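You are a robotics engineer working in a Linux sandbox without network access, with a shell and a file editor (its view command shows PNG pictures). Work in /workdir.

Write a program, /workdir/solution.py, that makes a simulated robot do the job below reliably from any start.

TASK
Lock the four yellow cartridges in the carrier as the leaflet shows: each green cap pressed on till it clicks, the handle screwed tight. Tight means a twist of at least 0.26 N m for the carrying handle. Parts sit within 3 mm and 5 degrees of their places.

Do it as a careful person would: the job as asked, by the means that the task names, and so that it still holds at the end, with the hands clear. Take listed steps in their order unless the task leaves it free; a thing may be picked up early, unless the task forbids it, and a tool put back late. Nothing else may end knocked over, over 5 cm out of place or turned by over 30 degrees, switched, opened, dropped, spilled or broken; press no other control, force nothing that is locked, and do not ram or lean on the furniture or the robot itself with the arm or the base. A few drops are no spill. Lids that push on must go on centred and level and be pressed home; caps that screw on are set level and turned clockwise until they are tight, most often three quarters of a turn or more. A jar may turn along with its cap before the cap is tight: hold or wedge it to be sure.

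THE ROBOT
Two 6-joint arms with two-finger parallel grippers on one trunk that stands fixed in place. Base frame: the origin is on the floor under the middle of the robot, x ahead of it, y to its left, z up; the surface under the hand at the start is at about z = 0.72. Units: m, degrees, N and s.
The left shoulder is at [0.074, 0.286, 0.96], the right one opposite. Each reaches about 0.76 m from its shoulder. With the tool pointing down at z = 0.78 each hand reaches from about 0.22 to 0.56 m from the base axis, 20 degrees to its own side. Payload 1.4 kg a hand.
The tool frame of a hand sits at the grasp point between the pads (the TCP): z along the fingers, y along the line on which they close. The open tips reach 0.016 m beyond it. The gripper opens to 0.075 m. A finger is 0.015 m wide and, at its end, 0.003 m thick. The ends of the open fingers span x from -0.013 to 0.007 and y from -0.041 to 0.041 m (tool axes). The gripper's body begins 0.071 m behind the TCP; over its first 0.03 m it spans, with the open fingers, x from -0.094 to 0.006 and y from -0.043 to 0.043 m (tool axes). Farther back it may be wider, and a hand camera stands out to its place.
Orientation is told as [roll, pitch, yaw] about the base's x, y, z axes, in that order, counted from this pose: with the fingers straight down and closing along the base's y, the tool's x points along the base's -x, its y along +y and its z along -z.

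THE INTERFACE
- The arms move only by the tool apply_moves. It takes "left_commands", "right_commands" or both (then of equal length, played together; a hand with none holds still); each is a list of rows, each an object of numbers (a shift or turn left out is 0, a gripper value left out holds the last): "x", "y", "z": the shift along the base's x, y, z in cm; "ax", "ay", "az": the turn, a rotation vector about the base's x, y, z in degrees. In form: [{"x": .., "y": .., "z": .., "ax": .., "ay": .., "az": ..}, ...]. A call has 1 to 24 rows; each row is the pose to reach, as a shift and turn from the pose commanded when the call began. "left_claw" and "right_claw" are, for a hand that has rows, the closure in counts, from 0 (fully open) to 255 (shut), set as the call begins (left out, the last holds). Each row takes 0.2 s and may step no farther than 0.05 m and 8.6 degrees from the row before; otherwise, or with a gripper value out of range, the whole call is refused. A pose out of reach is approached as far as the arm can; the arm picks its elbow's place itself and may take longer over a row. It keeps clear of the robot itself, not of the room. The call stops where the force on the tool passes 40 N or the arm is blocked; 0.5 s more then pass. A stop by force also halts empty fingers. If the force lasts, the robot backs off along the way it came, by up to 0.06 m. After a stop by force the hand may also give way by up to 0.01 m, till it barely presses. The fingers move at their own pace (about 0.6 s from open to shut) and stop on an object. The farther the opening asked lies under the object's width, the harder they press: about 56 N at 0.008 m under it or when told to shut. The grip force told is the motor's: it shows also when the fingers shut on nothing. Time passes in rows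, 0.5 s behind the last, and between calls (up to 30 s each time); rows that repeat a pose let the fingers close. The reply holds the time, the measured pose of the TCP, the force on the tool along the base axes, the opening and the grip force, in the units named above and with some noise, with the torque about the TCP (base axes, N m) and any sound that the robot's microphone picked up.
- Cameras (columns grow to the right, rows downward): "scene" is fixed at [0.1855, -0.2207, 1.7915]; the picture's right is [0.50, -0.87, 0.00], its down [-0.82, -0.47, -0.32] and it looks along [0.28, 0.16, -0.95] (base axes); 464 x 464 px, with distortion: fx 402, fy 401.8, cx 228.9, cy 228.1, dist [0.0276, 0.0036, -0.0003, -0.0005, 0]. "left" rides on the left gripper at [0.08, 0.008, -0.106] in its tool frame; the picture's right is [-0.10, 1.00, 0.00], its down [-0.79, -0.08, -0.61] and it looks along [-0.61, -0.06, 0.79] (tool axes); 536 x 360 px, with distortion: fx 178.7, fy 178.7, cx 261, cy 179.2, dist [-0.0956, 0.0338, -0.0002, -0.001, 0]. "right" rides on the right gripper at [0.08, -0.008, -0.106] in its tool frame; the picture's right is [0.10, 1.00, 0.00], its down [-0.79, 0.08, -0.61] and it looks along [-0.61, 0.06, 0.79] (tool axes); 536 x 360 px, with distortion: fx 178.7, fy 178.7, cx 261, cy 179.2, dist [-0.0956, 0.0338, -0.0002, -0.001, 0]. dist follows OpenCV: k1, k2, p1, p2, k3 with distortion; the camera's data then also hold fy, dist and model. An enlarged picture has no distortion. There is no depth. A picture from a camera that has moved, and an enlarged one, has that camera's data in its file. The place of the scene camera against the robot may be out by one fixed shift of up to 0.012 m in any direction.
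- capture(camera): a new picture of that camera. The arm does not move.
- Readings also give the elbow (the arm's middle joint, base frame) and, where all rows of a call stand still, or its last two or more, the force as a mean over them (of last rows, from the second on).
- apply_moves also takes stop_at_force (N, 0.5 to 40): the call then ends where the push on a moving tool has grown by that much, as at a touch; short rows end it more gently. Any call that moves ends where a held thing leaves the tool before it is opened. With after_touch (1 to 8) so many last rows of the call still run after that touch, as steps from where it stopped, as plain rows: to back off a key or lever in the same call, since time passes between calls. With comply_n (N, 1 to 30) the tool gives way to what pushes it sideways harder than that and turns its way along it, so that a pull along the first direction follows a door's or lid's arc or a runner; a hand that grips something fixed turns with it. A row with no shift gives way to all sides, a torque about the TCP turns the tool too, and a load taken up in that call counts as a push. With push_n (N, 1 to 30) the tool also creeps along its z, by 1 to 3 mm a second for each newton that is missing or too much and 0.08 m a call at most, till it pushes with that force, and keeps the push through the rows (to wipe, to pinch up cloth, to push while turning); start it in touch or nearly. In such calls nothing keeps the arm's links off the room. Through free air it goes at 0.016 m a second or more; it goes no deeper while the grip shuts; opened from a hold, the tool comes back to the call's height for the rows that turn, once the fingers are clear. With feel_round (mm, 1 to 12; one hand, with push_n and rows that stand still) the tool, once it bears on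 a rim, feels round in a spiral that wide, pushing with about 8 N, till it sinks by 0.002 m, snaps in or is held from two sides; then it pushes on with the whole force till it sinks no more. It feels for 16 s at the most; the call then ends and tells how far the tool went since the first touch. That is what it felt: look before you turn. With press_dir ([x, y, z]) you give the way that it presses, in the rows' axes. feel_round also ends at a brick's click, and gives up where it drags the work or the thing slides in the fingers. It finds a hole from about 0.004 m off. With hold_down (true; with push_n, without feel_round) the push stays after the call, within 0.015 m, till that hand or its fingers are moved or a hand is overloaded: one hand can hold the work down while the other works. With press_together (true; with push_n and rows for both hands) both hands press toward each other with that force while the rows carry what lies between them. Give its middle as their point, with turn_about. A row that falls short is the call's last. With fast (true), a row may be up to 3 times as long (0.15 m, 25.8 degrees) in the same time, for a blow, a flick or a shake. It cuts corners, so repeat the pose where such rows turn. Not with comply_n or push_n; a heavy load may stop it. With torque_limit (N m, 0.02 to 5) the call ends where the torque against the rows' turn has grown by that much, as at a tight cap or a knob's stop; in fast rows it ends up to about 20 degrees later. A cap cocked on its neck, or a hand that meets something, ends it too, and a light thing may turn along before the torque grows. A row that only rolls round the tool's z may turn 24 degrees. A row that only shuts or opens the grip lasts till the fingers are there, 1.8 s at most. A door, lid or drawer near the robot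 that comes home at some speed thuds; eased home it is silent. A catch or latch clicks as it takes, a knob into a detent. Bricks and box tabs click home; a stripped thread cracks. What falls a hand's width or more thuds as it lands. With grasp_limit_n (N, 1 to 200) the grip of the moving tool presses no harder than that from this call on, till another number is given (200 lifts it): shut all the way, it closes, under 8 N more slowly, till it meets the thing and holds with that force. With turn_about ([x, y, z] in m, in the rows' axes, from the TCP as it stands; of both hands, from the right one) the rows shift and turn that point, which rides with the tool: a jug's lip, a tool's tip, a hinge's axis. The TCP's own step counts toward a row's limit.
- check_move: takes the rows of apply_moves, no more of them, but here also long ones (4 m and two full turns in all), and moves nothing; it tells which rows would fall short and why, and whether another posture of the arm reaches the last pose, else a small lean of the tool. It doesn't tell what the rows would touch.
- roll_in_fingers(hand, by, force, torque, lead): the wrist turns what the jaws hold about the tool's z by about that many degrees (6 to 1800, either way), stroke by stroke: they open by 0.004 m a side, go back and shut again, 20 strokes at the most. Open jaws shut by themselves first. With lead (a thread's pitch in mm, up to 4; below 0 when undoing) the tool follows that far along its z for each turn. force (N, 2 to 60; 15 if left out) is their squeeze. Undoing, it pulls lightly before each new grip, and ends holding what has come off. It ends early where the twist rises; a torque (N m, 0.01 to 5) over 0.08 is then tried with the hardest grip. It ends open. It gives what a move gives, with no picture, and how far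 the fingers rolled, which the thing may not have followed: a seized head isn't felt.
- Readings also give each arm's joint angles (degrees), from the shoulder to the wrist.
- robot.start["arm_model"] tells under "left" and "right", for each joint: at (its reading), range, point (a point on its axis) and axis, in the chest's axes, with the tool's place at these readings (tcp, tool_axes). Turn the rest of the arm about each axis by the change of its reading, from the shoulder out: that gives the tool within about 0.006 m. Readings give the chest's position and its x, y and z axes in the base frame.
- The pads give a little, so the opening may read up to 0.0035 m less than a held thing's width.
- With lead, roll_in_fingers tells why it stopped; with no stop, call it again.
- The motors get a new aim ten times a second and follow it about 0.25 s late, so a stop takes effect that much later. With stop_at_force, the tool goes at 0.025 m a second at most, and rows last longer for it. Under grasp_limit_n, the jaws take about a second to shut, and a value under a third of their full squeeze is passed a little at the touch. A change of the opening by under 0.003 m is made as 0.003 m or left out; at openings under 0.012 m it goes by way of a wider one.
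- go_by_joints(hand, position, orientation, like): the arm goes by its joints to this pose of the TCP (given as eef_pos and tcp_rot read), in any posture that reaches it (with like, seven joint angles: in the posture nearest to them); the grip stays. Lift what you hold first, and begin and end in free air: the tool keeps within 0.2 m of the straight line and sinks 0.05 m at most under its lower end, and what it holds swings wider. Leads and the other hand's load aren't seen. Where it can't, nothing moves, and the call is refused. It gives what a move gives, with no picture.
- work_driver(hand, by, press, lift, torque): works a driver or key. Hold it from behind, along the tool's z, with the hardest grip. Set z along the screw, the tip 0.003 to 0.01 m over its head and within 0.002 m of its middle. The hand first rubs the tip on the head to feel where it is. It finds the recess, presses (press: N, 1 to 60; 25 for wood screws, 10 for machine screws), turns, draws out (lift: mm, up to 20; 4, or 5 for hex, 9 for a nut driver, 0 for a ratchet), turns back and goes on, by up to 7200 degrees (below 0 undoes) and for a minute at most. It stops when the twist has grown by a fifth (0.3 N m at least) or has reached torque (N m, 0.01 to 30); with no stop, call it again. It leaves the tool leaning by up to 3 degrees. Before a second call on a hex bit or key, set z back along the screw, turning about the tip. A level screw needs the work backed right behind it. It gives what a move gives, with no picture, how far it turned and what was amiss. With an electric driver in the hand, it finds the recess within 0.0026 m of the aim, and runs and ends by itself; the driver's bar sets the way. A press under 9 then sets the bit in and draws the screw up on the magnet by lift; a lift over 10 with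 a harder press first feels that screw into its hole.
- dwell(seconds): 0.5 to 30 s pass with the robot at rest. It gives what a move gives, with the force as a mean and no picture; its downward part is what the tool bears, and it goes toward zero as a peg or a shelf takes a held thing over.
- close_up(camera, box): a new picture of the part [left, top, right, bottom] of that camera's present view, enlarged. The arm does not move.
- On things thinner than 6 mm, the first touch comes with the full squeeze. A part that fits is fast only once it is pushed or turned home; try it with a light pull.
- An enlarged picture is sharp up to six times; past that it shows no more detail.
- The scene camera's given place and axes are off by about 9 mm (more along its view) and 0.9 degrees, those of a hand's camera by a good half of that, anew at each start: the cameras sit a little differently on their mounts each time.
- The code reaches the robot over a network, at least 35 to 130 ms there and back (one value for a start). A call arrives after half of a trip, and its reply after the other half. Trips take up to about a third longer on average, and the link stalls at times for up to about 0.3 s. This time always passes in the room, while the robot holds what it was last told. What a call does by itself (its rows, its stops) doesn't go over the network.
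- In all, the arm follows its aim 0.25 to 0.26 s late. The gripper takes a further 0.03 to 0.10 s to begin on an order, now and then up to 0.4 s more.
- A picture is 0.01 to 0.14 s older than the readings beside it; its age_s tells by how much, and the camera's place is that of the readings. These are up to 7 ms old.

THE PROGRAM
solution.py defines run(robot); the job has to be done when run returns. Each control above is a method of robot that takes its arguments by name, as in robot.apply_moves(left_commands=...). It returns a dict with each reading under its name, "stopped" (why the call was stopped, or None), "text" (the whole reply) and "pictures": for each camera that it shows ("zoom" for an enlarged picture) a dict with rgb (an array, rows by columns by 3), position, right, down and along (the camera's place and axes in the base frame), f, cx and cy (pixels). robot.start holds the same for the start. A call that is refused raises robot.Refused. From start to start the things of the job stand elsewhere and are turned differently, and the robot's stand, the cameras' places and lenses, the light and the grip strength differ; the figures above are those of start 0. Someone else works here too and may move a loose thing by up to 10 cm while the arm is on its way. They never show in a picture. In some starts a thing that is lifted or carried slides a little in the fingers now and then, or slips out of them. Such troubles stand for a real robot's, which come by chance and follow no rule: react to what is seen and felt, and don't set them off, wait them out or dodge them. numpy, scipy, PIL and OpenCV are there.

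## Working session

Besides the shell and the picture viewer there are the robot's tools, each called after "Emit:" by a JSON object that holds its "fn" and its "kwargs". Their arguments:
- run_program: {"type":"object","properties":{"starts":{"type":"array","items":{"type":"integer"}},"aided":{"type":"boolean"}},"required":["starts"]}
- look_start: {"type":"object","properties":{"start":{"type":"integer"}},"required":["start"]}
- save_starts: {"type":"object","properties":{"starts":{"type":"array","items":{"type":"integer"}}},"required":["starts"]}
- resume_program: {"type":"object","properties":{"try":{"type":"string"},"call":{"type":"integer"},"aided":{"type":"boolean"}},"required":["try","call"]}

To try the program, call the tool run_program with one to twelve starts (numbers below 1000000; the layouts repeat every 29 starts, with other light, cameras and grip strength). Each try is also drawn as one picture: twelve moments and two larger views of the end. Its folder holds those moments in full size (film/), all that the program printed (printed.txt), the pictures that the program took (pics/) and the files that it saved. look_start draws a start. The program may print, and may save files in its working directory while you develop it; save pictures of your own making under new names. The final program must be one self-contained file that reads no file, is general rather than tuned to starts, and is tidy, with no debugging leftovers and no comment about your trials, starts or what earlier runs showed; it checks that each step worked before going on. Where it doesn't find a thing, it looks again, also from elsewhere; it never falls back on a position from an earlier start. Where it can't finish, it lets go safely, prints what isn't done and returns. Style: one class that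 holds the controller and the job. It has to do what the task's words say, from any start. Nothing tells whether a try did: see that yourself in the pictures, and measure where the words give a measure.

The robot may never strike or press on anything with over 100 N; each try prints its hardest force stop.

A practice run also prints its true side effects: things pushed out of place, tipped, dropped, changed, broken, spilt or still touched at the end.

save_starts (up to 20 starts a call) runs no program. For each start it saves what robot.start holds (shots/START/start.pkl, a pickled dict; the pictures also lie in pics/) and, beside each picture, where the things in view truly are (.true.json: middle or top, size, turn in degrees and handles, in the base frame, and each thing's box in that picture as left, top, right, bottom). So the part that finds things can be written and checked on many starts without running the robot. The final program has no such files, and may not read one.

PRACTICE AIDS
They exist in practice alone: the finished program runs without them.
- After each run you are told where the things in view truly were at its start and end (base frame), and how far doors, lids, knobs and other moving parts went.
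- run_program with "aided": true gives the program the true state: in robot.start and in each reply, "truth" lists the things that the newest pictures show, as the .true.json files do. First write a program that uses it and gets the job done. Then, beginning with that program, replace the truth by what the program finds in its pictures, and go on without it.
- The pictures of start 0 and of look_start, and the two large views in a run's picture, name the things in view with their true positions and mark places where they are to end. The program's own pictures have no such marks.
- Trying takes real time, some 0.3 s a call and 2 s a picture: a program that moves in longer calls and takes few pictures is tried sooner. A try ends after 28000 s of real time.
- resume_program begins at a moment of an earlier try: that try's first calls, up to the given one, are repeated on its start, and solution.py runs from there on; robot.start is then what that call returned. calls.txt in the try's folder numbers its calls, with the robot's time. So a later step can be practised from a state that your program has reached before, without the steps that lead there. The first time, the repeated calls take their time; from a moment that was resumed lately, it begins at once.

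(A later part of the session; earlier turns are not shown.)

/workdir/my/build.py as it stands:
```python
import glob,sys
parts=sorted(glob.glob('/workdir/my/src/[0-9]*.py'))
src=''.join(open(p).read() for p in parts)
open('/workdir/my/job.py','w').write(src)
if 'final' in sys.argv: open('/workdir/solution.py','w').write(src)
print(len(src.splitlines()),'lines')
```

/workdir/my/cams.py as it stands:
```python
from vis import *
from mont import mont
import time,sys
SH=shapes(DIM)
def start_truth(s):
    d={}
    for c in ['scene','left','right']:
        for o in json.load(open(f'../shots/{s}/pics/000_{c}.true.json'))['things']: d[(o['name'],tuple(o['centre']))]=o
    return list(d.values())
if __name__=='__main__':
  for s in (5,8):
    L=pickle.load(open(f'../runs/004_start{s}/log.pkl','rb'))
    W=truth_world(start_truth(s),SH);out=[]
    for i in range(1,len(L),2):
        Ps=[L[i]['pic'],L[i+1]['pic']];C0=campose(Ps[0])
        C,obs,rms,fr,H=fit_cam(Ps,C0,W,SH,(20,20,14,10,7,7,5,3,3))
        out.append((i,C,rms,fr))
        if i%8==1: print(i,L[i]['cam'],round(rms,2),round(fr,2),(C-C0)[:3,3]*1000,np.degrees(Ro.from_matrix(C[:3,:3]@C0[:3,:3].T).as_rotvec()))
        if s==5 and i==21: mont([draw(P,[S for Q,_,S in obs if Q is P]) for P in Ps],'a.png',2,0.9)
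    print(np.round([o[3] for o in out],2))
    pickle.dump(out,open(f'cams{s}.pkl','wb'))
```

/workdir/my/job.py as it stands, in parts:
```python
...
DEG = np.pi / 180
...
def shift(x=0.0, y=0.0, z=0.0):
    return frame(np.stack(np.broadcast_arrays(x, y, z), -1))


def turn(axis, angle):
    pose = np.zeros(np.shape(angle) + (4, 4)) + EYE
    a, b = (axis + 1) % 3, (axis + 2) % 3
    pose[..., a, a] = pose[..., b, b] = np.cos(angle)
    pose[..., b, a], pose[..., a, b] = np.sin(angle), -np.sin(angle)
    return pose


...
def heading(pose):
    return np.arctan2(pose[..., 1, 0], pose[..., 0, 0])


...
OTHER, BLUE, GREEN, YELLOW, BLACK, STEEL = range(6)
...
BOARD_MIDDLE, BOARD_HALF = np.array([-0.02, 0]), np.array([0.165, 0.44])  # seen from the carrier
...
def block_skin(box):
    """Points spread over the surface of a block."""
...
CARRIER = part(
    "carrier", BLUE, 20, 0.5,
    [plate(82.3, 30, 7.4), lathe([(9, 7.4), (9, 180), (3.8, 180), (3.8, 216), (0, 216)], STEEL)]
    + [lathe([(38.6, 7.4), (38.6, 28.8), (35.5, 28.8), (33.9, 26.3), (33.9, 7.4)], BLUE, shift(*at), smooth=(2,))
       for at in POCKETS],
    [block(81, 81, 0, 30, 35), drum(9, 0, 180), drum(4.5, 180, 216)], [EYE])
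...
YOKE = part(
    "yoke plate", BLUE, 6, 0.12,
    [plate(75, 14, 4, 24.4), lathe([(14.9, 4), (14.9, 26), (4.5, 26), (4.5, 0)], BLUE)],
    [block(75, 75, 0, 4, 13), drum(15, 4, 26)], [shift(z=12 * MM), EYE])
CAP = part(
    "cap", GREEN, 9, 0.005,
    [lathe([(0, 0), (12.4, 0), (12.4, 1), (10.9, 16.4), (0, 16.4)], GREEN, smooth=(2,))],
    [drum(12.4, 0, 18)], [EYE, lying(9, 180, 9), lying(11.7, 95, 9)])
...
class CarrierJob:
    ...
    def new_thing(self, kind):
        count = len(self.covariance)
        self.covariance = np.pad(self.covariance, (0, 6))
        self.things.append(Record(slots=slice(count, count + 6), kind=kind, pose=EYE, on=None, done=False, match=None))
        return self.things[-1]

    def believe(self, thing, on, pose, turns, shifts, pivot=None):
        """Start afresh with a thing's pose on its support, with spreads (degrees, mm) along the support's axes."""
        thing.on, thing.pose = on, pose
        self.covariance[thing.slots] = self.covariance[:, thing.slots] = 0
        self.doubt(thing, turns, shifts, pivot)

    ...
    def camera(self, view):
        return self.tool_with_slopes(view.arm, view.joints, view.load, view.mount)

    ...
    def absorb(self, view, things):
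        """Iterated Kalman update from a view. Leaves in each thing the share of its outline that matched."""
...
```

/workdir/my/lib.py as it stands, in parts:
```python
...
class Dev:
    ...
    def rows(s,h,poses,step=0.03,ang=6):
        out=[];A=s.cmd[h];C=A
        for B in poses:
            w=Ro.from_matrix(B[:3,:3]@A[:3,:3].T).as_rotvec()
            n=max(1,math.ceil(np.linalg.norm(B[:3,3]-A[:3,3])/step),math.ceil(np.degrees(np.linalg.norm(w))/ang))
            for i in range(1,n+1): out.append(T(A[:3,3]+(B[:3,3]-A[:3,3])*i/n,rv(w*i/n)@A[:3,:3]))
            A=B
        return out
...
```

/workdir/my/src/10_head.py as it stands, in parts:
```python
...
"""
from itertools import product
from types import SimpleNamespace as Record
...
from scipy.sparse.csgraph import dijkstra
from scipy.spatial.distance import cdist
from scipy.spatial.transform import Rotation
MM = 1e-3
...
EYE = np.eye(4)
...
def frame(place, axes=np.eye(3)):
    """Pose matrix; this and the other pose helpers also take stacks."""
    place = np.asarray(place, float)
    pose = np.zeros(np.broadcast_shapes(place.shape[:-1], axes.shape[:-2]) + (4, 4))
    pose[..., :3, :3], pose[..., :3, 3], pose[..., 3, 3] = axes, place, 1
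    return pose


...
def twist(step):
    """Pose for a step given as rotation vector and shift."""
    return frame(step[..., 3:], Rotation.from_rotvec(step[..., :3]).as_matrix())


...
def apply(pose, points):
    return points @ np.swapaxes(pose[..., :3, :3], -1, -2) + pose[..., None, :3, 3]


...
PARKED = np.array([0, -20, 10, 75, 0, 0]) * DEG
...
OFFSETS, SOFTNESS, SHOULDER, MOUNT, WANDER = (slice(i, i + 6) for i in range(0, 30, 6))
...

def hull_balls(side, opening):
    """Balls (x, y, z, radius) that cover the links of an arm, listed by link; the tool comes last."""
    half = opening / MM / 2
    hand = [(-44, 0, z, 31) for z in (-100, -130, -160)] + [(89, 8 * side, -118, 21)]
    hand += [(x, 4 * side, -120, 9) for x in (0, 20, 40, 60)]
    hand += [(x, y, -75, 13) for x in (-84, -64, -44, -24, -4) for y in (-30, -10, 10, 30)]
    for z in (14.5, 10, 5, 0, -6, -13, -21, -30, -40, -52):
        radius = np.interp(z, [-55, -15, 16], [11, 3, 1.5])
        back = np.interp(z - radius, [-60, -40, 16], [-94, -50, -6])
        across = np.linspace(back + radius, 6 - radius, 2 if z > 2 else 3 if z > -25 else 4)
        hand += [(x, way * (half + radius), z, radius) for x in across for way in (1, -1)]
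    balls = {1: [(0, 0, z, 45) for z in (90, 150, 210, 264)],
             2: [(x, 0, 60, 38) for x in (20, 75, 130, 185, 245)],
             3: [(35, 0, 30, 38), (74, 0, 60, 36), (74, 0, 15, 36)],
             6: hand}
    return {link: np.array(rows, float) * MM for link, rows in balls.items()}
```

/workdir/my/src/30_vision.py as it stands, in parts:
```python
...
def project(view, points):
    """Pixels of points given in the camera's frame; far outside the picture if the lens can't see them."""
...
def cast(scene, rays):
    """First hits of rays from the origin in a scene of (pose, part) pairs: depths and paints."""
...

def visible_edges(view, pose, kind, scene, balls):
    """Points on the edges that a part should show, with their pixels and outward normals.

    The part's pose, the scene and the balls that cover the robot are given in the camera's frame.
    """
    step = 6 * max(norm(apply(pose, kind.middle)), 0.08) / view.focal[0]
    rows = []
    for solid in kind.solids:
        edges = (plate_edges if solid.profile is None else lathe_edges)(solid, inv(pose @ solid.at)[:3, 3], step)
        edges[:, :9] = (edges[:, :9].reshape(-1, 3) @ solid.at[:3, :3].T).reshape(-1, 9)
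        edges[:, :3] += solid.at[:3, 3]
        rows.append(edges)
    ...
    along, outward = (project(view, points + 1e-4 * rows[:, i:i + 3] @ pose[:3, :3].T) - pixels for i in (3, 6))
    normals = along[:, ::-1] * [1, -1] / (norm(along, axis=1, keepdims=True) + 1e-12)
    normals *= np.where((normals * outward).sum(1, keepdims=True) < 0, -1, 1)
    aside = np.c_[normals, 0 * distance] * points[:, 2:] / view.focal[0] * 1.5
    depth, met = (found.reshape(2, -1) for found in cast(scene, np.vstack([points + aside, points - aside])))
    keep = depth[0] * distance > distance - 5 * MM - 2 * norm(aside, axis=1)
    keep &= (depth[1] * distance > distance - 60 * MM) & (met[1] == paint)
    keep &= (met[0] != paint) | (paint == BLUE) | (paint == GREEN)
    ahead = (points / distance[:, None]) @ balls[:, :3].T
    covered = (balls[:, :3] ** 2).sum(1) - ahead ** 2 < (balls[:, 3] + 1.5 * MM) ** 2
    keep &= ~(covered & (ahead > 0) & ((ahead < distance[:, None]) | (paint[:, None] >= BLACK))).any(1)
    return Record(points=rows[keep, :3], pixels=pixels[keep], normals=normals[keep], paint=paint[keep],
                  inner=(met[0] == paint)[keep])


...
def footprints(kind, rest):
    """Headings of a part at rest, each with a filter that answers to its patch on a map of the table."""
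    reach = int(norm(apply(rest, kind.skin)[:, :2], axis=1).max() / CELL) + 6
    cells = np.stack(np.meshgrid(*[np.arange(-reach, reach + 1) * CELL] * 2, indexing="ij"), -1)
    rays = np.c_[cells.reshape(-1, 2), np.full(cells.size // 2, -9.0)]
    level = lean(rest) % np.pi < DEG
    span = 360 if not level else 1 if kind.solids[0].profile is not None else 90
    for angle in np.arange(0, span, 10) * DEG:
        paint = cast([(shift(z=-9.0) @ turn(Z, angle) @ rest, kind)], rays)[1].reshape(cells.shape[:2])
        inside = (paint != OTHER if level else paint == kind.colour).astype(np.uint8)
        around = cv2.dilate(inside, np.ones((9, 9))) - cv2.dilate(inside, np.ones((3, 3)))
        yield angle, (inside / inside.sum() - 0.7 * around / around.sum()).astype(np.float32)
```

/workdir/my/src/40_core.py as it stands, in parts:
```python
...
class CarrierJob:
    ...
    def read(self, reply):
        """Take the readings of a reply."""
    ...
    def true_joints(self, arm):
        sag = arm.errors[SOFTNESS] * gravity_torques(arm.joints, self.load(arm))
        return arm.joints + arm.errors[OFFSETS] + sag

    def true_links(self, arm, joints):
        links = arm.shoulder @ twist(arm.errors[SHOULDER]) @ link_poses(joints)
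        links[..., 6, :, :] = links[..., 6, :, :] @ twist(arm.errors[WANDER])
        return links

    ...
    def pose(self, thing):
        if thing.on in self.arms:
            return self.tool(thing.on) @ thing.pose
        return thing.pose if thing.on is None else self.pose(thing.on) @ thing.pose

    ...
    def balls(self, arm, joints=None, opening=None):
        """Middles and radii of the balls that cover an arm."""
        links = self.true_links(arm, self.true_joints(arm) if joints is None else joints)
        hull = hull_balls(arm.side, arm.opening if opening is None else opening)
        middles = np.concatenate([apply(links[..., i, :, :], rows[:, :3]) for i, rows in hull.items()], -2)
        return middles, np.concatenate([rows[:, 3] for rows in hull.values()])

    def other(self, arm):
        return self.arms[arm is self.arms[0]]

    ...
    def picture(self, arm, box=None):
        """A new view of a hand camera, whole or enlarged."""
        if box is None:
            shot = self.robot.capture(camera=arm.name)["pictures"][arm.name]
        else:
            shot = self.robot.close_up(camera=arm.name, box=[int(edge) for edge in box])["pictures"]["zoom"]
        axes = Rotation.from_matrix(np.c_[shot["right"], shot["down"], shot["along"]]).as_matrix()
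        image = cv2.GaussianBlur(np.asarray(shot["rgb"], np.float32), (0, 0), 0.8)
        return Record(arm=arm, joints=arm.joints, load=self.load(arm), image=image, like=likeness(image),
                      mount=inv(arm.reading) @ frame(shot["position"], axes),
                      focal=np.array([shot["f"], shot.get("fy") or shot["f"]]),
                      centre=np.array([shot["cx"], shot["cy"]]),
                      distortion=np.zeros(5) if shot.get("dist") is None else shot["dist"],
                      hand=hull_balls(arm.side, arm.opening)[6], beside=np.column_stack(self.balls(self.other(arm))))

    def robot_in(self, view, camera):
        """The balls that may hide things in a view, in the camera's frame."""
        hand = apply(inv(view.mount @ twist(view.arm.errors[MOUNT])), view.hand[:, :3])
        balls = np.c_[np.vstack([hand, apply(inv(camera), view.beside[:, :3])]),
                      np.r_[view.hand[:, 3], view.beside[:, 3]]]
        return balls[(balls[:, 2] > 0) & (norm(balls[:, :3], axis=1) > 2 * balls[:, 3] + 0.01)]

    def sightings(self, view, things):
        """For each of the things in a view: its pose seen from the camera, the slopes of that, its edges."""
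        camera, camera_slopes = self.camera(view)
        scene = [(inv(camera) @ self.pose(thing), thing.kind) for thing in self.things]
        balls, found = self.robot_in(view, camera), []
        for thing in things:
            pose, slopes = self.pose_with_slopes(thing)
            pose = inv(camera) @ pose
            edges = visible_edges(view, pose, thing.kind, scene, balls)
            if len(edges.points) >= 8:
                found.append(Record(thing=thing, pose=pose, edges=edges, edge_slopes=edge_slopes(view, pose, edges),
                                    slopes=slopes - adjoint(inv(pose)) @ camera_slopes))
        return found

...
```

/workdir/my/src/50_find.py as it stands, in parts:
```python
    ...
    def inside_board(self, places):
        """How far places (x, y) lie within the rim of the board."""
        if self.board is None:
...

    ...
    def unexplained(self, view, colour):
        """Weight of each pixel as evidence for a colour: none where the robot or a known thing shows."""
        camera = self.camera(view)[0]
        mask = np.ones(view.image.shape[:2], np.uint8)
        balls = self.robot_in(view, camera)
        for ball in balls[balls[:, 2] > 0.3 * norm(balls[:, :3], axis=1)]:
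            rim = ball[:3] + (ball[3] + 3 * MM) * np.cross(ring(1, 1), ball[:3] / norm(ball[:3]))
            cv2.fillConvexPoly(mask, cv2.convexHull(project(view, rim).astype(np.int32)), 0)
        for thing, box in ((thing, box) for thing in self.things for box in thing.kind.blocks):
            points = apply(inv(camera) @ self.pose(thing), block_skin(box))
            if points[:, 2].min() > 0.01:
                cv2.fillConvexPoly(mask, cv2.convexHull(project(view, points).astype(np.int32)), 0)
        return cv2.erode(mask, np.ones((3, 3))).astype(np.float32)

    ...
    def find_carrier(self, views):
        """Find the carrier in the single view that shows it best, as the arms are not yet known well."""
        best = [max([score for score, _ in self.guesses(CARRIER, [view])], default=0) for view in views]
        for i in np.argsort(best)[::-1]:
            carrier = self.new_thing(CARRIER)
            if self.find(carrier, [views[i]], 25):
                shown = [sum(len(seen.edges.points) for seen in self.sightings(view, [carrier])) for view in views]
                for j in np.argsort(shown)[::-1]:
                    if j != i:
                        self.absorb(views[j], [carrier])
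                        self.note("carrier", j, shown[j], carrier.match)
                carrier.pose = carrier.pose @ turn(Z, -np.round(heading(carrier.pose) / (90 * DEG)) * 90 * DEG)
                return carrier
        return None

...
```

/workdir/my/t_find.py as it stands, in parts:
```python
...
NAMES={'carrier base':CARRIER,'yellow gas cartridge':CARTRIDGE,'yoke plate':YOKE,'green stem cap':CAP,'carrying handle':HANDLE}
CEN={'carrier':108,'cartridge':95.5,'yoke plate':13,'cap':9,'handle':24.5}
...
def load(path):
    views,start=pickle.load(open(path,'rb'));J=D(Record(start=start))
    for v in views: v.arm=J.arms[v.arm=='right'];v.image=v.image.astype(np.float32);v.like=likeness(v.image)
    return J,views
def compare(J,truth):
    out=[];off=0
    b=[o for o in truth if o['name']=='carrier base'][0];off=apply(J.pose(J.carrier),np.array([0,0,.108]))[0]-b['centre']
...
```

View /workdir/my/a.png

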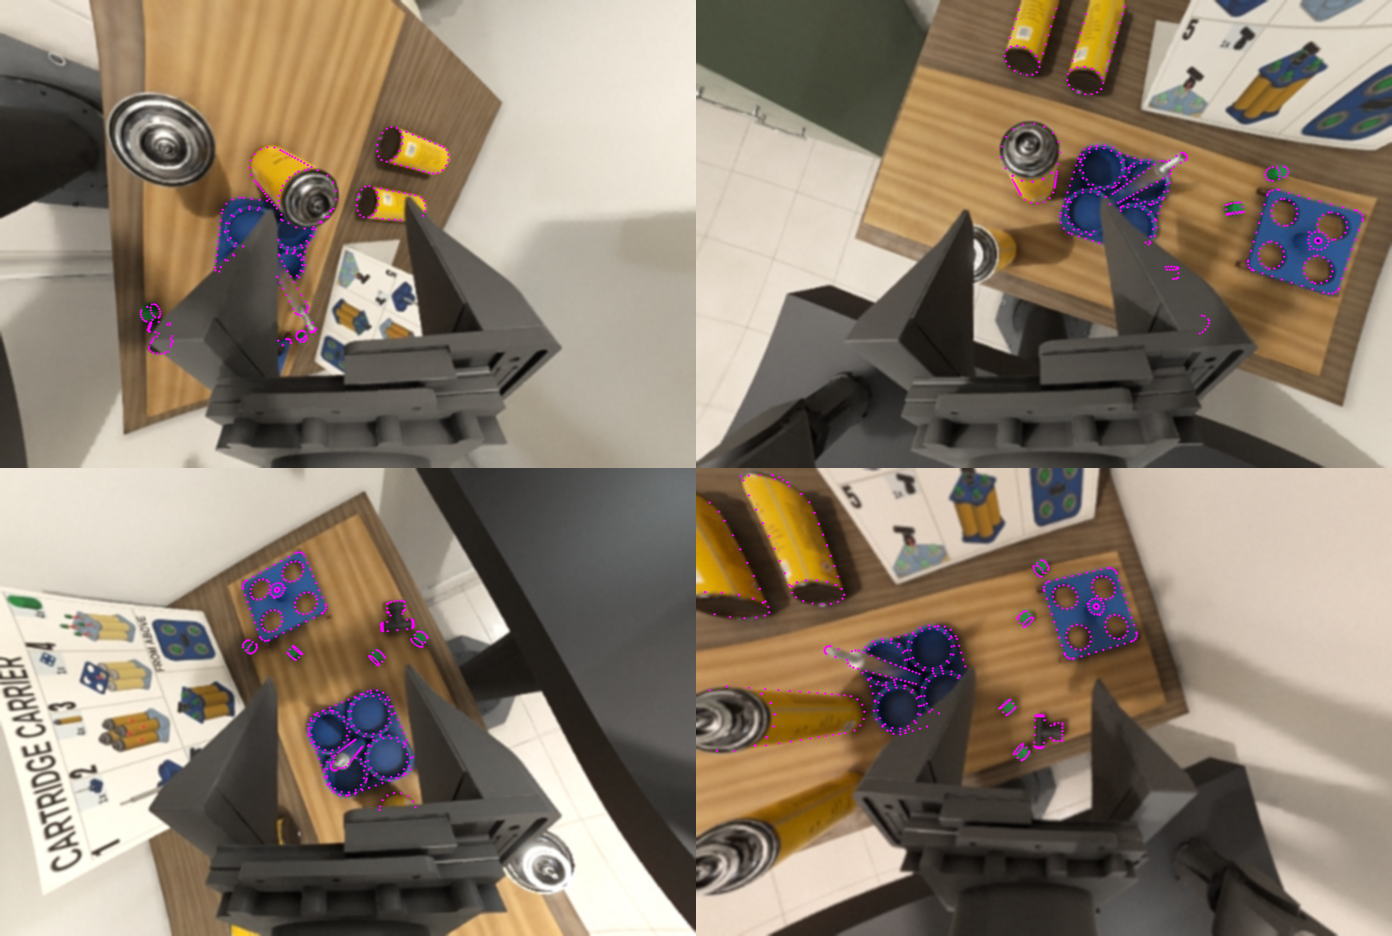

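```bash
cd /workdir/my; python3 - <<'E'
import re
def sub(p,a,b):
    s=open(p).read();assert s.count(a)==1,(p,a,s.count(a));open(p,'w').write(s.replace(a,b))
s=open('src/10_head.py').read()
i=s.index('def hull_balls')
s=s[:i]+'''@lru_cache(maxsize=64)
def arm_lumps(side, opening):
    """The convex lumps of an arm, from the shoulder out: each a link and balls (x, y, z, radius) that cover it."""
    finger = []
    for z in (14.5, 10, 5, 0, -6, -13, -21, -30, -40, -52):
        radius = np.interp(z, [-55, -15, 16], [11, 3, 1.5])
        back = np.interp(z - radius, [-60, -40, 16], [-94, -50, -6])
        across = np.linspace(back + radius, 6 - radius, 2 if z > 2 else 3 if z > -25 else 4)
        finger += [(x, opening / MM / 2 + radius, z, radius) for x in across]
    lumps = [(1, [(0, 0, z, 45) for z in (90, 150, 210, 264)]),
             (2, [(x, 0, 60, 38) for x in (20, 75, 130, 185, 245)]),
             (3, [(35, 0, 30, 38), (74, 0, 60, 36), (74, 0, 15, 36)]),
             (6, [(89, 8 * side, -118, 21)] + [(x, 4 * side, -120, 9) for x in (0, 20, 40, 60)]),
             (6, [(-44, 0, z, 31) for z in (-100, -130, -160)]),
             (6, [(x, y, -75, 13) for x in (-84, -64, -44, -24, -4) for y in (-30, -10, 10, 30)]),
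             (6, finger), (6, np.multiply(finger, [1, -1, 1, 1]))]
    return [(link, np.array(balls, float) * MM) for link, balls in lumps]


def wrap(balls, pose=EYE):
    """Convex hull of balls: its corners and its planes."""
    ways = np.array(list(product((-1, 1), repeat=3))) * 0.75
    hull = ConvexHull(apply(pose, (balls[:, None, :3] + (balls[:, None, 3:] + MM) * ways).reshape(-1, 3)))
    return hull.points[hull.vertices], hull.equations

'''
s=s.replace('from itertools import','from functools import lru_cache\nfrom itertools import').replace('from scipy.spatial.distance','from scipy.spatial import ConvexHull\nfrom scipy.spatial.distance')
open('src/10_head.py','w').write(s)
sub('src/30_vision.py','''    ahead = (points / distance[:, None]) @ balls[:, :3].T
    covered = (balls[:, :3] ** 2).sum(1) - ahead ** 2 < (balls[:, 3] + 1.5 * MM) ** 2
    keep &= ~(covered & (ahead > 0) & ((ahead < distance[:, None]) | (paint[:, None] >= BLACK))).any(1)
''','''    for _, planes in hulls:
        toward = (points + aside) @ planes[:, :3].T + 1e-12
        crossing = -planes[:, 3] / toward
        enter, leave = np.where(toward < 0, crossing, 0).max(1), np.where(toward > 0, crossing, np.inf).min(1)
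        keep &= (enter > leave) | ((enter > 1) & (paint < BLACK))
''')
sub('src/30_vision.py','def visible_edges(view, pose, kind, scene, balls):','def visible_edges(view, pose, kind, scene, hulls):')
sub('src/30_vision.py','the scene and the balls that cover the robot','the scene and the hulls of the robot')
sub('src/40_core.py','''        hull = hull_balls(arm.side, arm.opening if opening is None else opening)
        middles = np.concatenate([apply(links[..., i, :, :], rows[:, :3]) for i, rows in hull.items()], -2)
        return middles, np.concatenate([rows[:, 3] for rows in hull.values()])
''','''        lumps = arm_lumps(arm.side, arm.opening if opening is None else opening)
        middles = np.concatenate([apply(links[..., link, :, :], balls[:, :3]) for link, balls in lumps], -2)
        return middles, np.concatenate([balls[:, 3] for _, balls in lumps])
''')
sub('src/40_core.py','''        return Record(arm=arm, joints=arm.joints, load''','''        other = self.other(arm)
        links = self.true_links(other, self.true_joints(other))
        return Record(arm=arm, joints=arm.joints, load''')
sub('src/40_core.py','''                      hand=hull_balls(arm.side, arm.opening)[6], beside=np.column_stack(self.balls(self.other(arm))))
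''','''                      hand=[wrap(balls) for _, balls in arm_lumps(arm.side, arm.opening)[-4:]],
                      beside=[wrap(balls, links[link]) for link, balls in arm_lumps(other.side, other.opening)])
''')
s=open('src/40_core.py').read();i=s.index('        """The balls that may hide');j=s.index('    def sightings')
s=s[:i]+'''        """The hulls of the robot that may hide things in a view, in the camera's frame."""
        mount = view.mount @ twist(view.arm.errors[MOUNT])
        return [(apply(inv(eye), corners), planes @ eye)
                for eye, hulls in ((mount, view.hand), (camera, view.beside)) for corners, planes in hulls]

'''+s[j:]
s=s.replace('balls, found = self.robot_in','hulls, found = self.robot_in').replace('scene, balls)','scene, hulls)')
open('src/40_core.py','w').write(s)
s=open('src/50_find.py').read();i=s.index('        balls = self.robot_in');j=s.index('        return cv2.erode')
s=s[:i]+'''        shapes = [corners for corners, _ in self.robot_in(view, camera)]
        shapes += [apply(inv(camera) @ self.pose(thing), block_skin(box))
                   for thing in self.things for box in thing.kind.blocks]
        for corners in shapes:
            corners = corners[corners[:, 2] > 0.25 * norm(corners, axis=1)]
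            if len(corners) > 2:
                cv2.fillConvexPoly(mask, cv2.convexHull(project(view, corners).astype(np.int32)), 0)
'''+s[j:]
open('src/50_find.py','w').write(s)
sub('t_find.py',"    return J,views","""    for v in views:
        if not isinstance(v.hand,list):
            v.hand=[wrap(b) for _,b in arm_lumps(v.arm.side,0.075)[-4:]];o=J.other(v.arm);L=J.true_links(o,PARKED);v.beside=[wrap(b,L[l]) for l,b in arm_lumps(o.side,0.075)]
    return J,views""")
E
cat > sub.py <<'E'
def sub(p,a,b):
    p='/workdir/my/src/'+p if p[0].isdigit() else p
    s=open(p).read();assert s.count(a)==1,(p,a,s.count(a));open(p,'w').write(s.replace(a,b))
def cut(p,a,b,new):
    p='/workdir/my/src/'+p if p[0].isdigit() else p
    s=open(p).read();assert s.count(a)==1,(p,a,s.count(a));i=s.index(a);j=s.index(b,i+1) if b else len(s);open(p,'w').write(s[:i]+new+s[j:])
E
python3 build.py; python3 t_find.py 0 3
```

```text
982 lines
0 off [ 7.4 -6.1 -0.9] car 1.8(t-0,h-0) car 2.9 car 290.8 car 152.5 yok 10.0 handle MISSING cap 3.7(t95,h48) cap 8.9(t94,h141) cap 5.1(t95,h40) cap 3.9(t95,h-146) 1.8s 13.1s
3 off [-4.3  3.6  0.3] car 1.9 car 1.9(t0,h1) car 264.8(t90,h-91) car 154.1 yok 1.1 han 0.8(t-1,h-0) cap 2.9(t95,h145) cap 4.0(t88,h-73) cap 3.3(t95,h-32) cap 3.3(t95,h19) 1.7s 10.7s
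```

Emit:
{"fn": "run_program", "kwargs": {"starts": [1,6,10,12,13,14,15,19], "aided": true}}

```text
start 1: the program ran to its end; ended at 46 s after 26 calls; force stops 0; side effects: none; picture: runs/009_start1/film.png
truly, at the start (base frame, m): yellow gas cartridge middle [0.68, 0.094, 0.753], turned 90.0 degrees; yellow gas cartridge middle [0.501, 0.267, 0.83], turned 170.0 degrees; yellow gas cartridge middle [0.31, 0.242, 0.83], turned 38.0 degrees; yellow gas cartridge middle [0.363, 0.381, 0.83], turned 31.0 degrees; yoke plate middle [0.435, -0.365, 0.76], turned -90.0 degrees; carrying handle middle [0.287, -0.256, 0.748], turned 90.0 degrees; green stem cap middle [0.432, -0.253, 0.744], turned 86.0 degrees; green stem cap middle [0.261, -0.126, 0.744], turned 140.0 degrees; green stem cap middle [0.373, 0.091, 0.744], turned -106.0 degrees; green stem cap middle [0.226, -0.277, 0.744], turned 87.0 degrees; carrier base middle [0.405, -0.03, 0.843], turned -90.0 degrees; cartridge board middle [0.385, -0.03, 0.733], turned -90.0 degrees
truly, at the end (base frame, m): yellow gas cartridge middle [0.68, 0.094, 0.753], turned 90.0 degrees; yellow gas cartridge middle [0.501, 0.267, 0.83], turned 170.0 degrees; yellow gas cartridge middle [0.31, 0.242, 0.83], turned 38.0 degrees; yellow gas cartridge middle [0.363, 0.381, 0.83], turned 31.0 degrees; yoke plate middle [0.435, -0.365, 0.76], turned -90.0 degrees; carrying handle middle [0.287, -0.256, 0.748], turned 90.0 degrees; green stem cap middle [0.432, -0.253, 0.744], turned 86.0 degrees; green stem cap middle [0.261, -0.126, 0.744], turned 140.0 degrees; green stem cap middle [0.373, 0.091, 0.744], turned -106.0 degrees; green stem cap middle [0.226, -0.277, 0.744], turned 87.0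 degrees; carrier base middle [0.405, -0.03, 0.843], turned -90.0 degrees; cartridge board middle [0.385, -0.03, 0.733], turned -90.0 degrees
left True [ -25.   35.  -30.   75.  -40. -100.] [ -25.305   33.106  -26.351   71.873  -40.382 -100.646] None

start 6: the program ran to its end; ended at 47 s after 26 calls; force stops 0; side effects: none; picture: runs/009_start6/film.png
truly, at the start (base frame, m): yellow gas cartridge middle [0.523, 0.207, 0.83], turned 46.0 degrees; yellow gas cartridge middle [0.686, 0.34, 0.753], turned -93.0 degrees; yellow gas cartridge middle [0.315, 0.14, 0.83], turned -12.0 degrees; yellow gas cartridge middle [0.433, 0.376, 0.83], turned 125.0 degrees; yoke plate middle [0.435, -0.365, 0.76], turned -90.0 degrees; carrying handle middle [0.43, 0.104, 0.748], turned -139.0 degrees; green stem cap middle [0.527, -0.03, 0.744], turned 179.0 degrees; green stem cap middle [0.524, -0.144, 0.744], turned 129.0 degrees; green stem cap middle [0.266, 0.007, 0.744], turned -11.0 degrees; green stem cap middle [0.322, -0.143, 0.744], turned -174.0 degrees; carrier base middle [0.405, -0.03, 0.843], turned -90.0 degrees; cartridge board middle [0.385, -0.03, 0.733], turned -90.0 degrees
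truly, at the end (base frame, m): yellow gas cartridge middle [0.523, 0.207, 0.83], turned 46.0 degrees; yellow gas cartridge middle [0.686, 0.34, 0.753], turned -93.0 degrees; yellow gas cartridge middle [0.315, 0.14, 0.83], turned -12.0 degrees; yellow gas cartridge middle [0.433, 0.376, 0.83], turned 125.0 degrees; yoke plate middle [0.435, -0.365, 0.76], turned -90.0 degrees; carrying handle middle [0.43, 0.104, 0.748], turned -139.0 degrees; green stem cap middle [0.527, -0.03, 0.744], turned 179.0 degrees; green stem cap middle [0.524, -0.144, 0.744], turned 129.0 degrees; green stem cap middle [0.266, 0.007, 0.744], turned -11.0 degrees; green stem cap middle [0.322, -0.143, 0.744], turned -174.0 degrees; carrier base middle [0.405, -0.03, 0.843], turned -90.0 degrees; cartridge board middle [0.385, -0.03, 0.733], turned -90.0 degrees

start 10: the program ran to its end; ended at 47 s after 26 calls; force stops 0; side effects: none; picture: runs/009_start10/film.png
truly, at the start (base frame, m): yellow gas cartridge middle [0.504, 0.116, 0.83], turned -110.0 degrees; yellow gas cartridge middle [0.543, 0.268, 0.83], turned 83.0 degrees; yellow gas cartridge middle [0.262, -0.109, 0.83], turned -86.0 degrees; yellow gas cartridge middle [0.382, 0.206, 0.83], turned -60.0 degrees; yoke plate middle [0.435, -0.415, 0.76], turned -90.0 degrees; carrying handle middle [0.478, -0.203, 0.748], turned 12.0 degrees; green stem cap middle [0.522, -0.103, 0.744], turned -114.0 degrees; green stem cap middle [0.242, -0.258, 0.744], turned -101.0 degrees; green stem cap middle [0.285, -0.236, 0.744], turned -100.0 degrees; green stem cap middle [0.405, -0.292, 0.744], turned -138.0 degrees; carrier base middle [0.405, -0.08, 0.843], turned -90.0 degrees; cartridge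 board middle [0.385, -0.08, 0.733], turned -90.0 degrees; carrier leaflet middle [0.681, -0.33, 0.853], turned -90.0 degrees
truly, at the end (base frame, m): yellow gas cartridge middle [0.504, 0.116, 0.83], turned -110.0 degrees; yellow gas cartridge middle [0.543, 0.268, 0.83], turned 83.0 degrees; yellow gas cartridge middle [0.262, -0.109, 0.83], turned -86.0 degrees; yellow gas cartridge middle [0.382, 0.206, 0.83], turned -60.0 degrees; yoke plate middle [0.435, -0.415, 0.76], turned -90.0 degrees; carrying handle middle [0.478, -0.203, 0.748], turned 12.0 degrees; green stem cap middle [0.522, -0.103, 0.744], turned -114.0 degrees; green stem cap middle [0.242, -0.258, 0.744], turned -101.0 degrees; green stem cap middle [0.285, -0.236, 0.744], turned -100.0 degrees; green stem cap middle [0.405, -0.292, 0.744], turned -138.0 degrees; carrier base middle [0.405, -0.08, 0.843], turned -90.0 degrees; cartridge board middle [0.385, -0.08, 0.733], turned -90.0 degrees
left True [ -25.   35.  -30.   75.  -40. -100.] [ -25.553   33.064  -26.474   71.939  -40.254 -100.808] None

start 12: the program ran to its end; ended at 46 s after 26 calls; force stops 0; side effects: none; picture: runs/009_start12/film.png
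truly, at the start (base frame, m): yellow gas cartridge middle [0.275, 0.126, 0.83], turned -149.0 degrees; yellow gas cartridge middle [0.436, 0.385, 0.83], turned 70.0 degrees; yellow gas cartridge middle [0.26, -0.03, 0.83], turned 25.0 degrees; yellow gas cartridge middle [0.408, 0.143, 0.83], turned 20.0 degrees; yoke plate middle [0.435, -0.365, 0.76], turned -90.0 degrees; carrying handle middle [0.379, -0.188, 0.748], turned 31.0 degrees; green stem cap middle [0.498, -0.25, 0.744], turned -135.0 degrees; green stem cap middle [0.297, -0.15, 0.744], turned -52.0 degrees; green stem cap middle [0.492, -0.149, 0.744], turned 60.0 degrees; green stem cap middle [0.545, -0.355, 0.744], turned 8.0 degrees; carrier base middle [0.405, -0.03, 0.843], turned -90.0 degrees; cartridge board middle [0.385, -0.03, 0.733], turned -90.0 degrees
truly, at the end (base frame, m): yellow gas cartridge middle [0.275, 0.126, 0.83], turned -149.0 degrees; yellow gas cartridge middle [0.436, 0.385, 0.83], turned 70.0 degrees; yellow gas cartridge middle [0.26, -0.03, 0.83], turned 25.0 degrees; yellow gas cartridge middle [0.408, 0.143, 0.83], turned 20.0 degrees; yoke plate middle [0.435, -0.365, 0.76], turned -90.0 degrees; carrying handle middle [0.379, -0.188, 0.748], turned 31.0 degrees; green stem cap middle [0.498, -0.25, 0.744], turned -135.0 degrees; green stem cap middle [0.297, -0.15, 0.744], turned -52.0 degrees; green stem cap middle [0.492, -0.149, 0.744], turned 60.0 degrees; green stem cap middle [0.545, -0.355, 0.744], turned 8.0 degrees; carrier base middle [0.405, -0.03, 0.843], turned -90.0 degrees; cartridge board middle [0.385, -0.03, 0.733], turned -90.0 degrees

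start 13: the program ran to its end; ended at 46 s after 26 calls; force stops 0; side effects: none; picture: runs/009_start13/film.png
truly, at the start (base frame, m): yellow gas cartridge middle [0.447, 0.19, 0.83], turned -62.0 degrees; yellow gas cartridge middle [0.345, 0.293, 0.83], turned 109.0 degrees; yellow gas cartridge middle [0.295, 0.185, 0.83], turned 118.0 degrees; yellow gas cartridge middle [0.37, 0.412, 0.83], turned -50.0 degrees; yoke plate middle [0.435, -0.315, 0.76], turned -90.0 degrees; carrying handle middle [0.567, -0.03, 0.739], turned 86.0 degrees; green stem cap middle [0.334, -0.098, 0.744], turned 48.0 degrees; green stem cap middle [0.532, -0.205, 0.744], turned -12.0 degrees; green stem cap middle [0.545, 0.091, 0.744], turned 25.0 degrees; green stem cap middle [0.421, -0.141, 0.744], turned 29.0 degrees; carrier base middle [0.405, 0.02, 0.843], turned -90.0 degrees; cartridge board middle [0.385, 0.02, 0.733], turned -90.0 degrees
truly, at the end (base frame, m): yellow gas cartridge middle [0.447, 0.19, 0.83], turned -62.0 degrees; yellow gas cartridge middle [0.345, 0.293, 0.83], turned 109.0 degrees; yellow gas cartridge middle [0.295, 0.185, 0.83], turned 118.0 degrees; yellow gas cartridge middle [0.37, 0.412, 0.83], turned -50.0 degrees; yoke plate middle [0.435, -0.315, 0.76], turned -90.0 degrees; carrying handle middle [0.567, -0.03, 0.739], turned 86.0 degrees; green stem cap middle [0.334, -0.098, 0.744], turned 48.0 degrees; green stem cap middle [0.532, -0.205, 0.744], turned -12.0 degrees; green stem cap middle [0.545, 0.091, 0.744], turned 25.0 degrees; green stem cap middle [0.421, -0.141, 0.744], turned 29.0 degrees; carrier base middle [0.405, 0.02, 0.843], turned -90.0 degrees

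start 14: the program ran to its end; ended at 46 s after 26 calls; force stops 0; side effects: none; picture: runs/009_start14/film.png
truly, at the start (base frame, m): yellow gas cartridge middle [0.451, 0.116, 0.83], turned -34.0 degrees; yellow gas cartridge middle [0.393, 0.235, 0.83], turned 9.0 degrees; yellow gas cartridge middle [0.321, 0.106, 0.83], turned 24.0 degrees; yellow gas cartridge middle [0.21, 0.145, 0.83], turned -64.0 degrees; yoke plate middle [0.385, -0.415, 0.76], turned -90.0 degrees; carrying handle middle [0.512, 0.017, 0.739], turned 66.0 degrees; green stem cap middle [0.202, -0.196, 0.744], turned 150.0 degrees; green stem cap middle [0.496, -0.096, 0.744], turned 25.0 degrees; green stem cap middle [0.209, 0.024, 0.744], turned 3.0 degrees; green stem cap middle [0.287, -0.218, 0.744], turned 37.0 degrees; carrier base middle [0.355, -0.08, 0.843], turned -90.0 degrees; cartridge board middle [0.335, -0.08, 0.733], turned -90.0 degrees; carrier leaflet middle [0.686, -0.26, 0.853], turned -101.0 degrees
truly, at the end (base frame, m): yellow gas cartridge middle [0.451, 0.116, 0.83], turned -34.0 degrees; yellow gas cartridge middle [0.393, 0.235, 0.83], turned 9.0 degrees; yellow gas cartridge middle [0.321, 0.106, 0.83], turned 24.0 degrees; yellow gas cartridge middle [0.21, 0.145, 0.83], turned -64.0 degrees; yoke plate middle [0.385, -0.415, 0.76], turned -90.0 degrees; carrying handle middle [0.512, 0.017, 0.739], turned 66.0 degrees; green stem cap middle [0.202, -0.196, 0.744], turned 150.0 degrees; green stem cap middle [0.496, -0.096, 0.744], turned 25.0 degrees; green stem cap middle [0.209, 0.024, 0.744], turned 3.0 degrees; green stem cap middle [0.287, -0.218, 0.744], turned 37.0 degrees; carrier base middle [0.355,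 -0.08, 0.843], turned -90.0 degrees; cartridge board middle [0.335, -0.08, 0.733], turned -90.0 degrees

start 15: the program ran to its end; ended at 48 s after 26 calls; force stops 0; side effects: none; picture: runs/009_start15/film.png
truly, at the start (base frame, m): yellow gas cartridge middle [0.578, 0.16, 0.83], turned -23.0 degrees; yellow gas cartridge middle [0.617, 0.277, 0.83], turned -10.0 degrees; yellow gas cartridge middle [0.38, 0.174, 0.83], turned 19.0 degrees; yellow gas cartridge middle [0.458, 0.278, 0.83], turned -153.0 degrees; yoke plate middle [0.535, -0.315, 0.76], turned -90.0 degrees; carrying handle middle [0.346, -0.176, 0.748], turned 90.0 degrees; green stem cap middle [0.41, -0.2, 0.744], turned 81.0 degrees; green stem cap middle [0.62, -0.068, 0.744], turned 4.0 degrees; green stem cap middle [0.492, 0.149, 0.744], turned -145.0 degrees; green stem cap middle [0.697, 0.068, 0.729], turned 99.0 degrees; carrier base middle [0.505, 0.02, 0.843], turned -90.0 degrees; cartridge board middle [0.485, 0.02, 0.733], turned -90.0 degrees
truly, at the end (base frame, m): yellow gas cartridge middle [0.578, 0.16, 0.83], turned -23.0 degrees; yellow gas cartridge middle [0.617, 0.277, 0.83], turned -10.0 degrees; yellow gas cartridge middle [0.38, 0.174, 0.83], turned 19.0 degrees; yellow gas cartridge middle [0.458, 0.278, 0.83], turned -153.0 degrees; yoke plate middle [0.535, -0.315, 0.76], turned -90.0 degrees; carrying handle middle [0.346, -0.176, 0.748], turned 90.0 degrees; green stem cap middle [0.41, -0.2, 0.744], turned 81.0 degrees; green stem cap middle [0.62, -0.068, 0.744], turned 4.0 degrees; green stem cap middle [0.492, 0.149, 0.744], turned -145.0 degrees; green stem cap middle [0.697, 0.068, 0.729], turned 99.0 degrees

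start 19: the program ran to its end; ended at 47 s after 26 calls; force stops 0; side effects: none; picture: runs/009_start19/film.png
truly, at the start (base frame, m): yellow gas cartridge middle [0.582, 0.108, 0.83], turned -94.0 degrees; yellow gas cartridge middle [0.738, 0.234, 0.753], turned -92.0 degrees; yellow gas cartridge middle [0.412, 0.273, 0.83], turned -4.0 degrees; yellow gas cartridge middle [0.418, 0.372, 0.83], turned -135.0 degrees; yoke plate middle [0.485, -0.365, 0.76], turned -90.0 degrees; carrying handle middle [0.285, -0.197, 0.748], turned -89.0 degrees; green stem cap middle [0.321, -0.104, 0.744], turned -10.0 degrees; green stem cap middle [0.442, -0.247, 0.744], turned 39.0 degrees; green stem cap middle [0.517, 0.111, 0.744], turned 105.0 degrees; green stem cap middle [0.41, -0.178, 0.744], turned 127.0 degrees; carrier base middle [0.455, -0.03, 0.843], turned -90.0 degrees; cartridge board middle [0.435, -0.03, 0.733], turned -90.0 degrees
truly, at the end (base frame, m): yellow gas cartridge middle [0.582, 0.108, 0.83], turned -94.0 degrees; yellow gas cartridge middle [0.738, 0.234, 0.753], turned -92.0 degrees; yellow gas cartridge middle [0.412, 0.273, 0.83], turned -4.0 degrees; yellow gas cartridge middle [0.418, 0.372, 0.83], turned -135.0 degrees; yoke plate middle [0.485, -0.365, 0.76], turned -90.0 degrees; carrying handle middle [0.285, -0.197, 0.748], turned -89.0 degrees; green stem cap middle [0.321, -0.104, 0.744], turned -10.0 degrees; green stem cap middle [0.442, -0.247, 0.744], turned 39.0 degrees; green stem cap middle [0.517, 0.111, 0.744], turned 105.0 degrees; green stem cap middle [0.41, -0.178, 0.744], turned 127.0 degrees; carrier base middle [0.455, -0.03, 0.843], turned -90.0 degrees
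```

```bash
cd /workdir/my; python3 - <<'E'
from sub import *
sub('50_find.py',"                carrier.pose = carrier.pose @ turn(Z, -np.round(heading(carrier.pose) / (90 * DEG)) * 90 * DEG)\n","")
sub('30_vision.py',"for angle in np.arange(0, span, 10) * DEG:","for angle in (np.arange(0, span, 10) - 40) * DEG:")
E
python3 build.py; cat > t_col.py <<'E'
from t_find import *
def truth_pose(o):
    k=NAMES[o['name']];return shift(*o['centre'])@turn(Z,o['yaw']*DEG)@turn(X,o['tilt']*DEG)@shift(z=-CEN[k.name]/1000)
def calibrated(s):
    J,views=load(sorted(glob.glob(f'../runs/*_start{s}/views.pkl'))[-1])
    for o in start_truth(s):
        if o['name'] in NAMES:
            t=J.new_thing(NAMES[o['name']]);J.believe(t,None,truth_pose(o),(.1,.1,.3),(.4,.4,.3))
            if t.kind is CARRIER: J.carrier=t;J.board=shift(*o['centre'][:2],0.735)@shift(*BOARD_MIDDLE)
    for i in (1,4,0,3,2,6,9,5,8,7): J.absorb(views[i],[J.carrier])
    for v in views: J.absorb(v,[t for t in J.things if t.kind in (YOKE,CAP)])
    return J,views
if __name__=='__main__':
  out=[]
  for s in (0,1,3,4,6,10,12,13,14,15,19):
    J,views=calibrated(s)
    for v in views:
        C=J.camera(v)[0];H,W=v.image.shape[:2];g=np.stack(np.meshgrid(np.arange(0,W,2),np.arange(0,H,2)),-1).astype(np.float64)
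        r=cv2.undistortPoints(g.reshape(-1,1,2),np.array([[v.focal[0],0,v.centre[0]],[0,v.focal[1],v.centre[1]],[0,0,1]]),np.array(v.distortion,float)).reshape(-1,2);r=np.c_[r,np.ones(len(r))]
        d,p=cast([(inv(C)@J.pose(t),t.kind) for t in J.things],r);w=r@C[:3,:3].T;t=(0.735-C[2,3])/w[:,2];P=C[:3,3]+t[:,None]*w
        p=np.where((p==0)&(t>0)&(J.inside_board(P[:,:2])>0.01),6,p)
        p=np.where((p==0)&(t>0)&(J.inside_board(P[:,:2])<-0.02)&(P[:,0]>0.6)&(P[:,0]<0.8)&(P[:,1]>0.1)&(P[:,1]<0.35),7,p).reshape(g.shape[:2])
        th=J.things;J.things=[];m=J.unexplained(v,0)[::2,::2];J.things=th;p[m==0]=0
        fm=np.zeros((H,W),np.uint8)
        for c,_ in J.robot_in(v,C)[2:4]: cv2.fillConvexPoly(fm,cv2.convexHull(project(v,c).astype(np.int32)),1)
        p[cv2.erode(fm,np.ones((25,25)))[::2,::2]>0]=8
        im=v.image[::2,::2]
        for c in range(1,9):
            k=cv2.erode((p==c).astype(np.uint8),np.ones((3,3)))>0
            out.append((s,v.arm.name,c,im[k]))
  pickle.dump(out,open('colours.pkl','wb'))
E
python3 t_col.py; cat > t_col2.py <<'E'
import pickle,numpy as np,cv2
np.set_printoptions(precision=2,suppress=True,linewidth=170)
o=pickle.load(open('colours.pkl','rb'));keys=sorted({x[:2] for x in o})
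col={1:(0,0,255),2:(0,170,0),3:(255,200,0),4:(0,0,0),6:(255,0,0),7:(130,70,130)}
im=np.full((620,1500,3),255,np.uint8);pts=[]
for k in keys:
    g=lambda c:np.vstack([x[3] for x in o if x[:2]==k and x[2]==c])
    f=np.median(g(8)/g(8).mean(1,keepdims=True),0);w=np.median(g(6)/g(6).mean(1,keepdims=True),0)
    if k[0]<7: print(k,f,w,w/f)
    for c in col:
        p=g(c)
        if len(p)==0: continue
        p=p[np.random.randint(len(p),size=250)]/f;t=p.sum(1)+12
        pts+=[(c,a,b,cc) for a,b,cc in zip((p[:,0]-p[:,2])/t,(p[:,1]-(p[:,0]+p[:,2])/2)/t,t)]
import random;random.shuffle(pts)
for c,a,b,t in pts:
    cv2.circle(im,(int(350+a*600),int(500-b*900)),1,col[c],-1)
    if c in(3,6,4,7): cv2.circle(im,(int(850+t),int(500-(b if c in(3,6) else a)*1800+ (0 if c in(3,6) else -200)*0)),1,col[c],-1)
for v in np.arange(-0.5,0.71,0.1): cv2.line(im,(int(350+v*600),0),(int(350+v*600),620),(190,190,190));cv2.putText(im,f'{v:.1f}',(int(340+v*600),610),0,0.4,(0,0,0))
for v in np.arange(-0.1,0.51,0.05): cv2.line(im,(0,int(500-v*900)),(800,int(500-v*900)),(190,190,190));cv2.putText(im,f'{v:.2f}',(0,int(500-v*900)),0,0.4,(0,0,0));cv2.line(im,(850,int(500-v*1800)),(1500,int(500-v*1800)),(190,190,190));cv2.putText(im,f'{v:.2f}',(810,int(500-v*1800)),0,0.4,(0,0,0))
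for t in range(0,650,100): cv2.putText(im,f'{t}',(850+t,610),0,0.4,(0,0,0))
cv2.imwrite('a.png',im[...,::-1])
E
python3 t_col2.py
```

```text
981 lines
(0, 'left') [1.09 1.01 0.9 ] [1.37 1.03 0.61] [1.26 1.01 0.67]
(0, 'right') [1.11 1.   0.89] [1.39 1.01 0.6 ] [1.25 1.01 0.68]
(1, 'left') [1.08 0.99 0.93] [1.35 1.01 0.64] [1.25 1.02 0.68]
(1, 'right') [1.06 1.   0.95] [1.33 1.01 0.66] [1.25 1.02 0.69]
(3, 'left') [1.05 0.99 0.96] [1.33 1.01 0.66] [1.27 1.02 0.68]
(3, 'right') [0.98 1.01 1.01] [1.27 1.03 0.7 ] [1.3  1.02 0.69]
(4, 'left') [1.08 1.01 0.91] [1.34 1.03 0.63] [1.24 1.02 0.7 ]
(4, 'right') [1.13 1.   0.87] [1.38 1.01 0.61] [1.22 1.01 0.7 ]
(6, 'left') [0.98 1.01 1.01] [1.25 1.04 0.71] [1.27 1.03 0.7 ]
(6, 'right') [1.06 1.   0.94] [1.31 1.02 0.67] [1.23 1.02 0.71]
```

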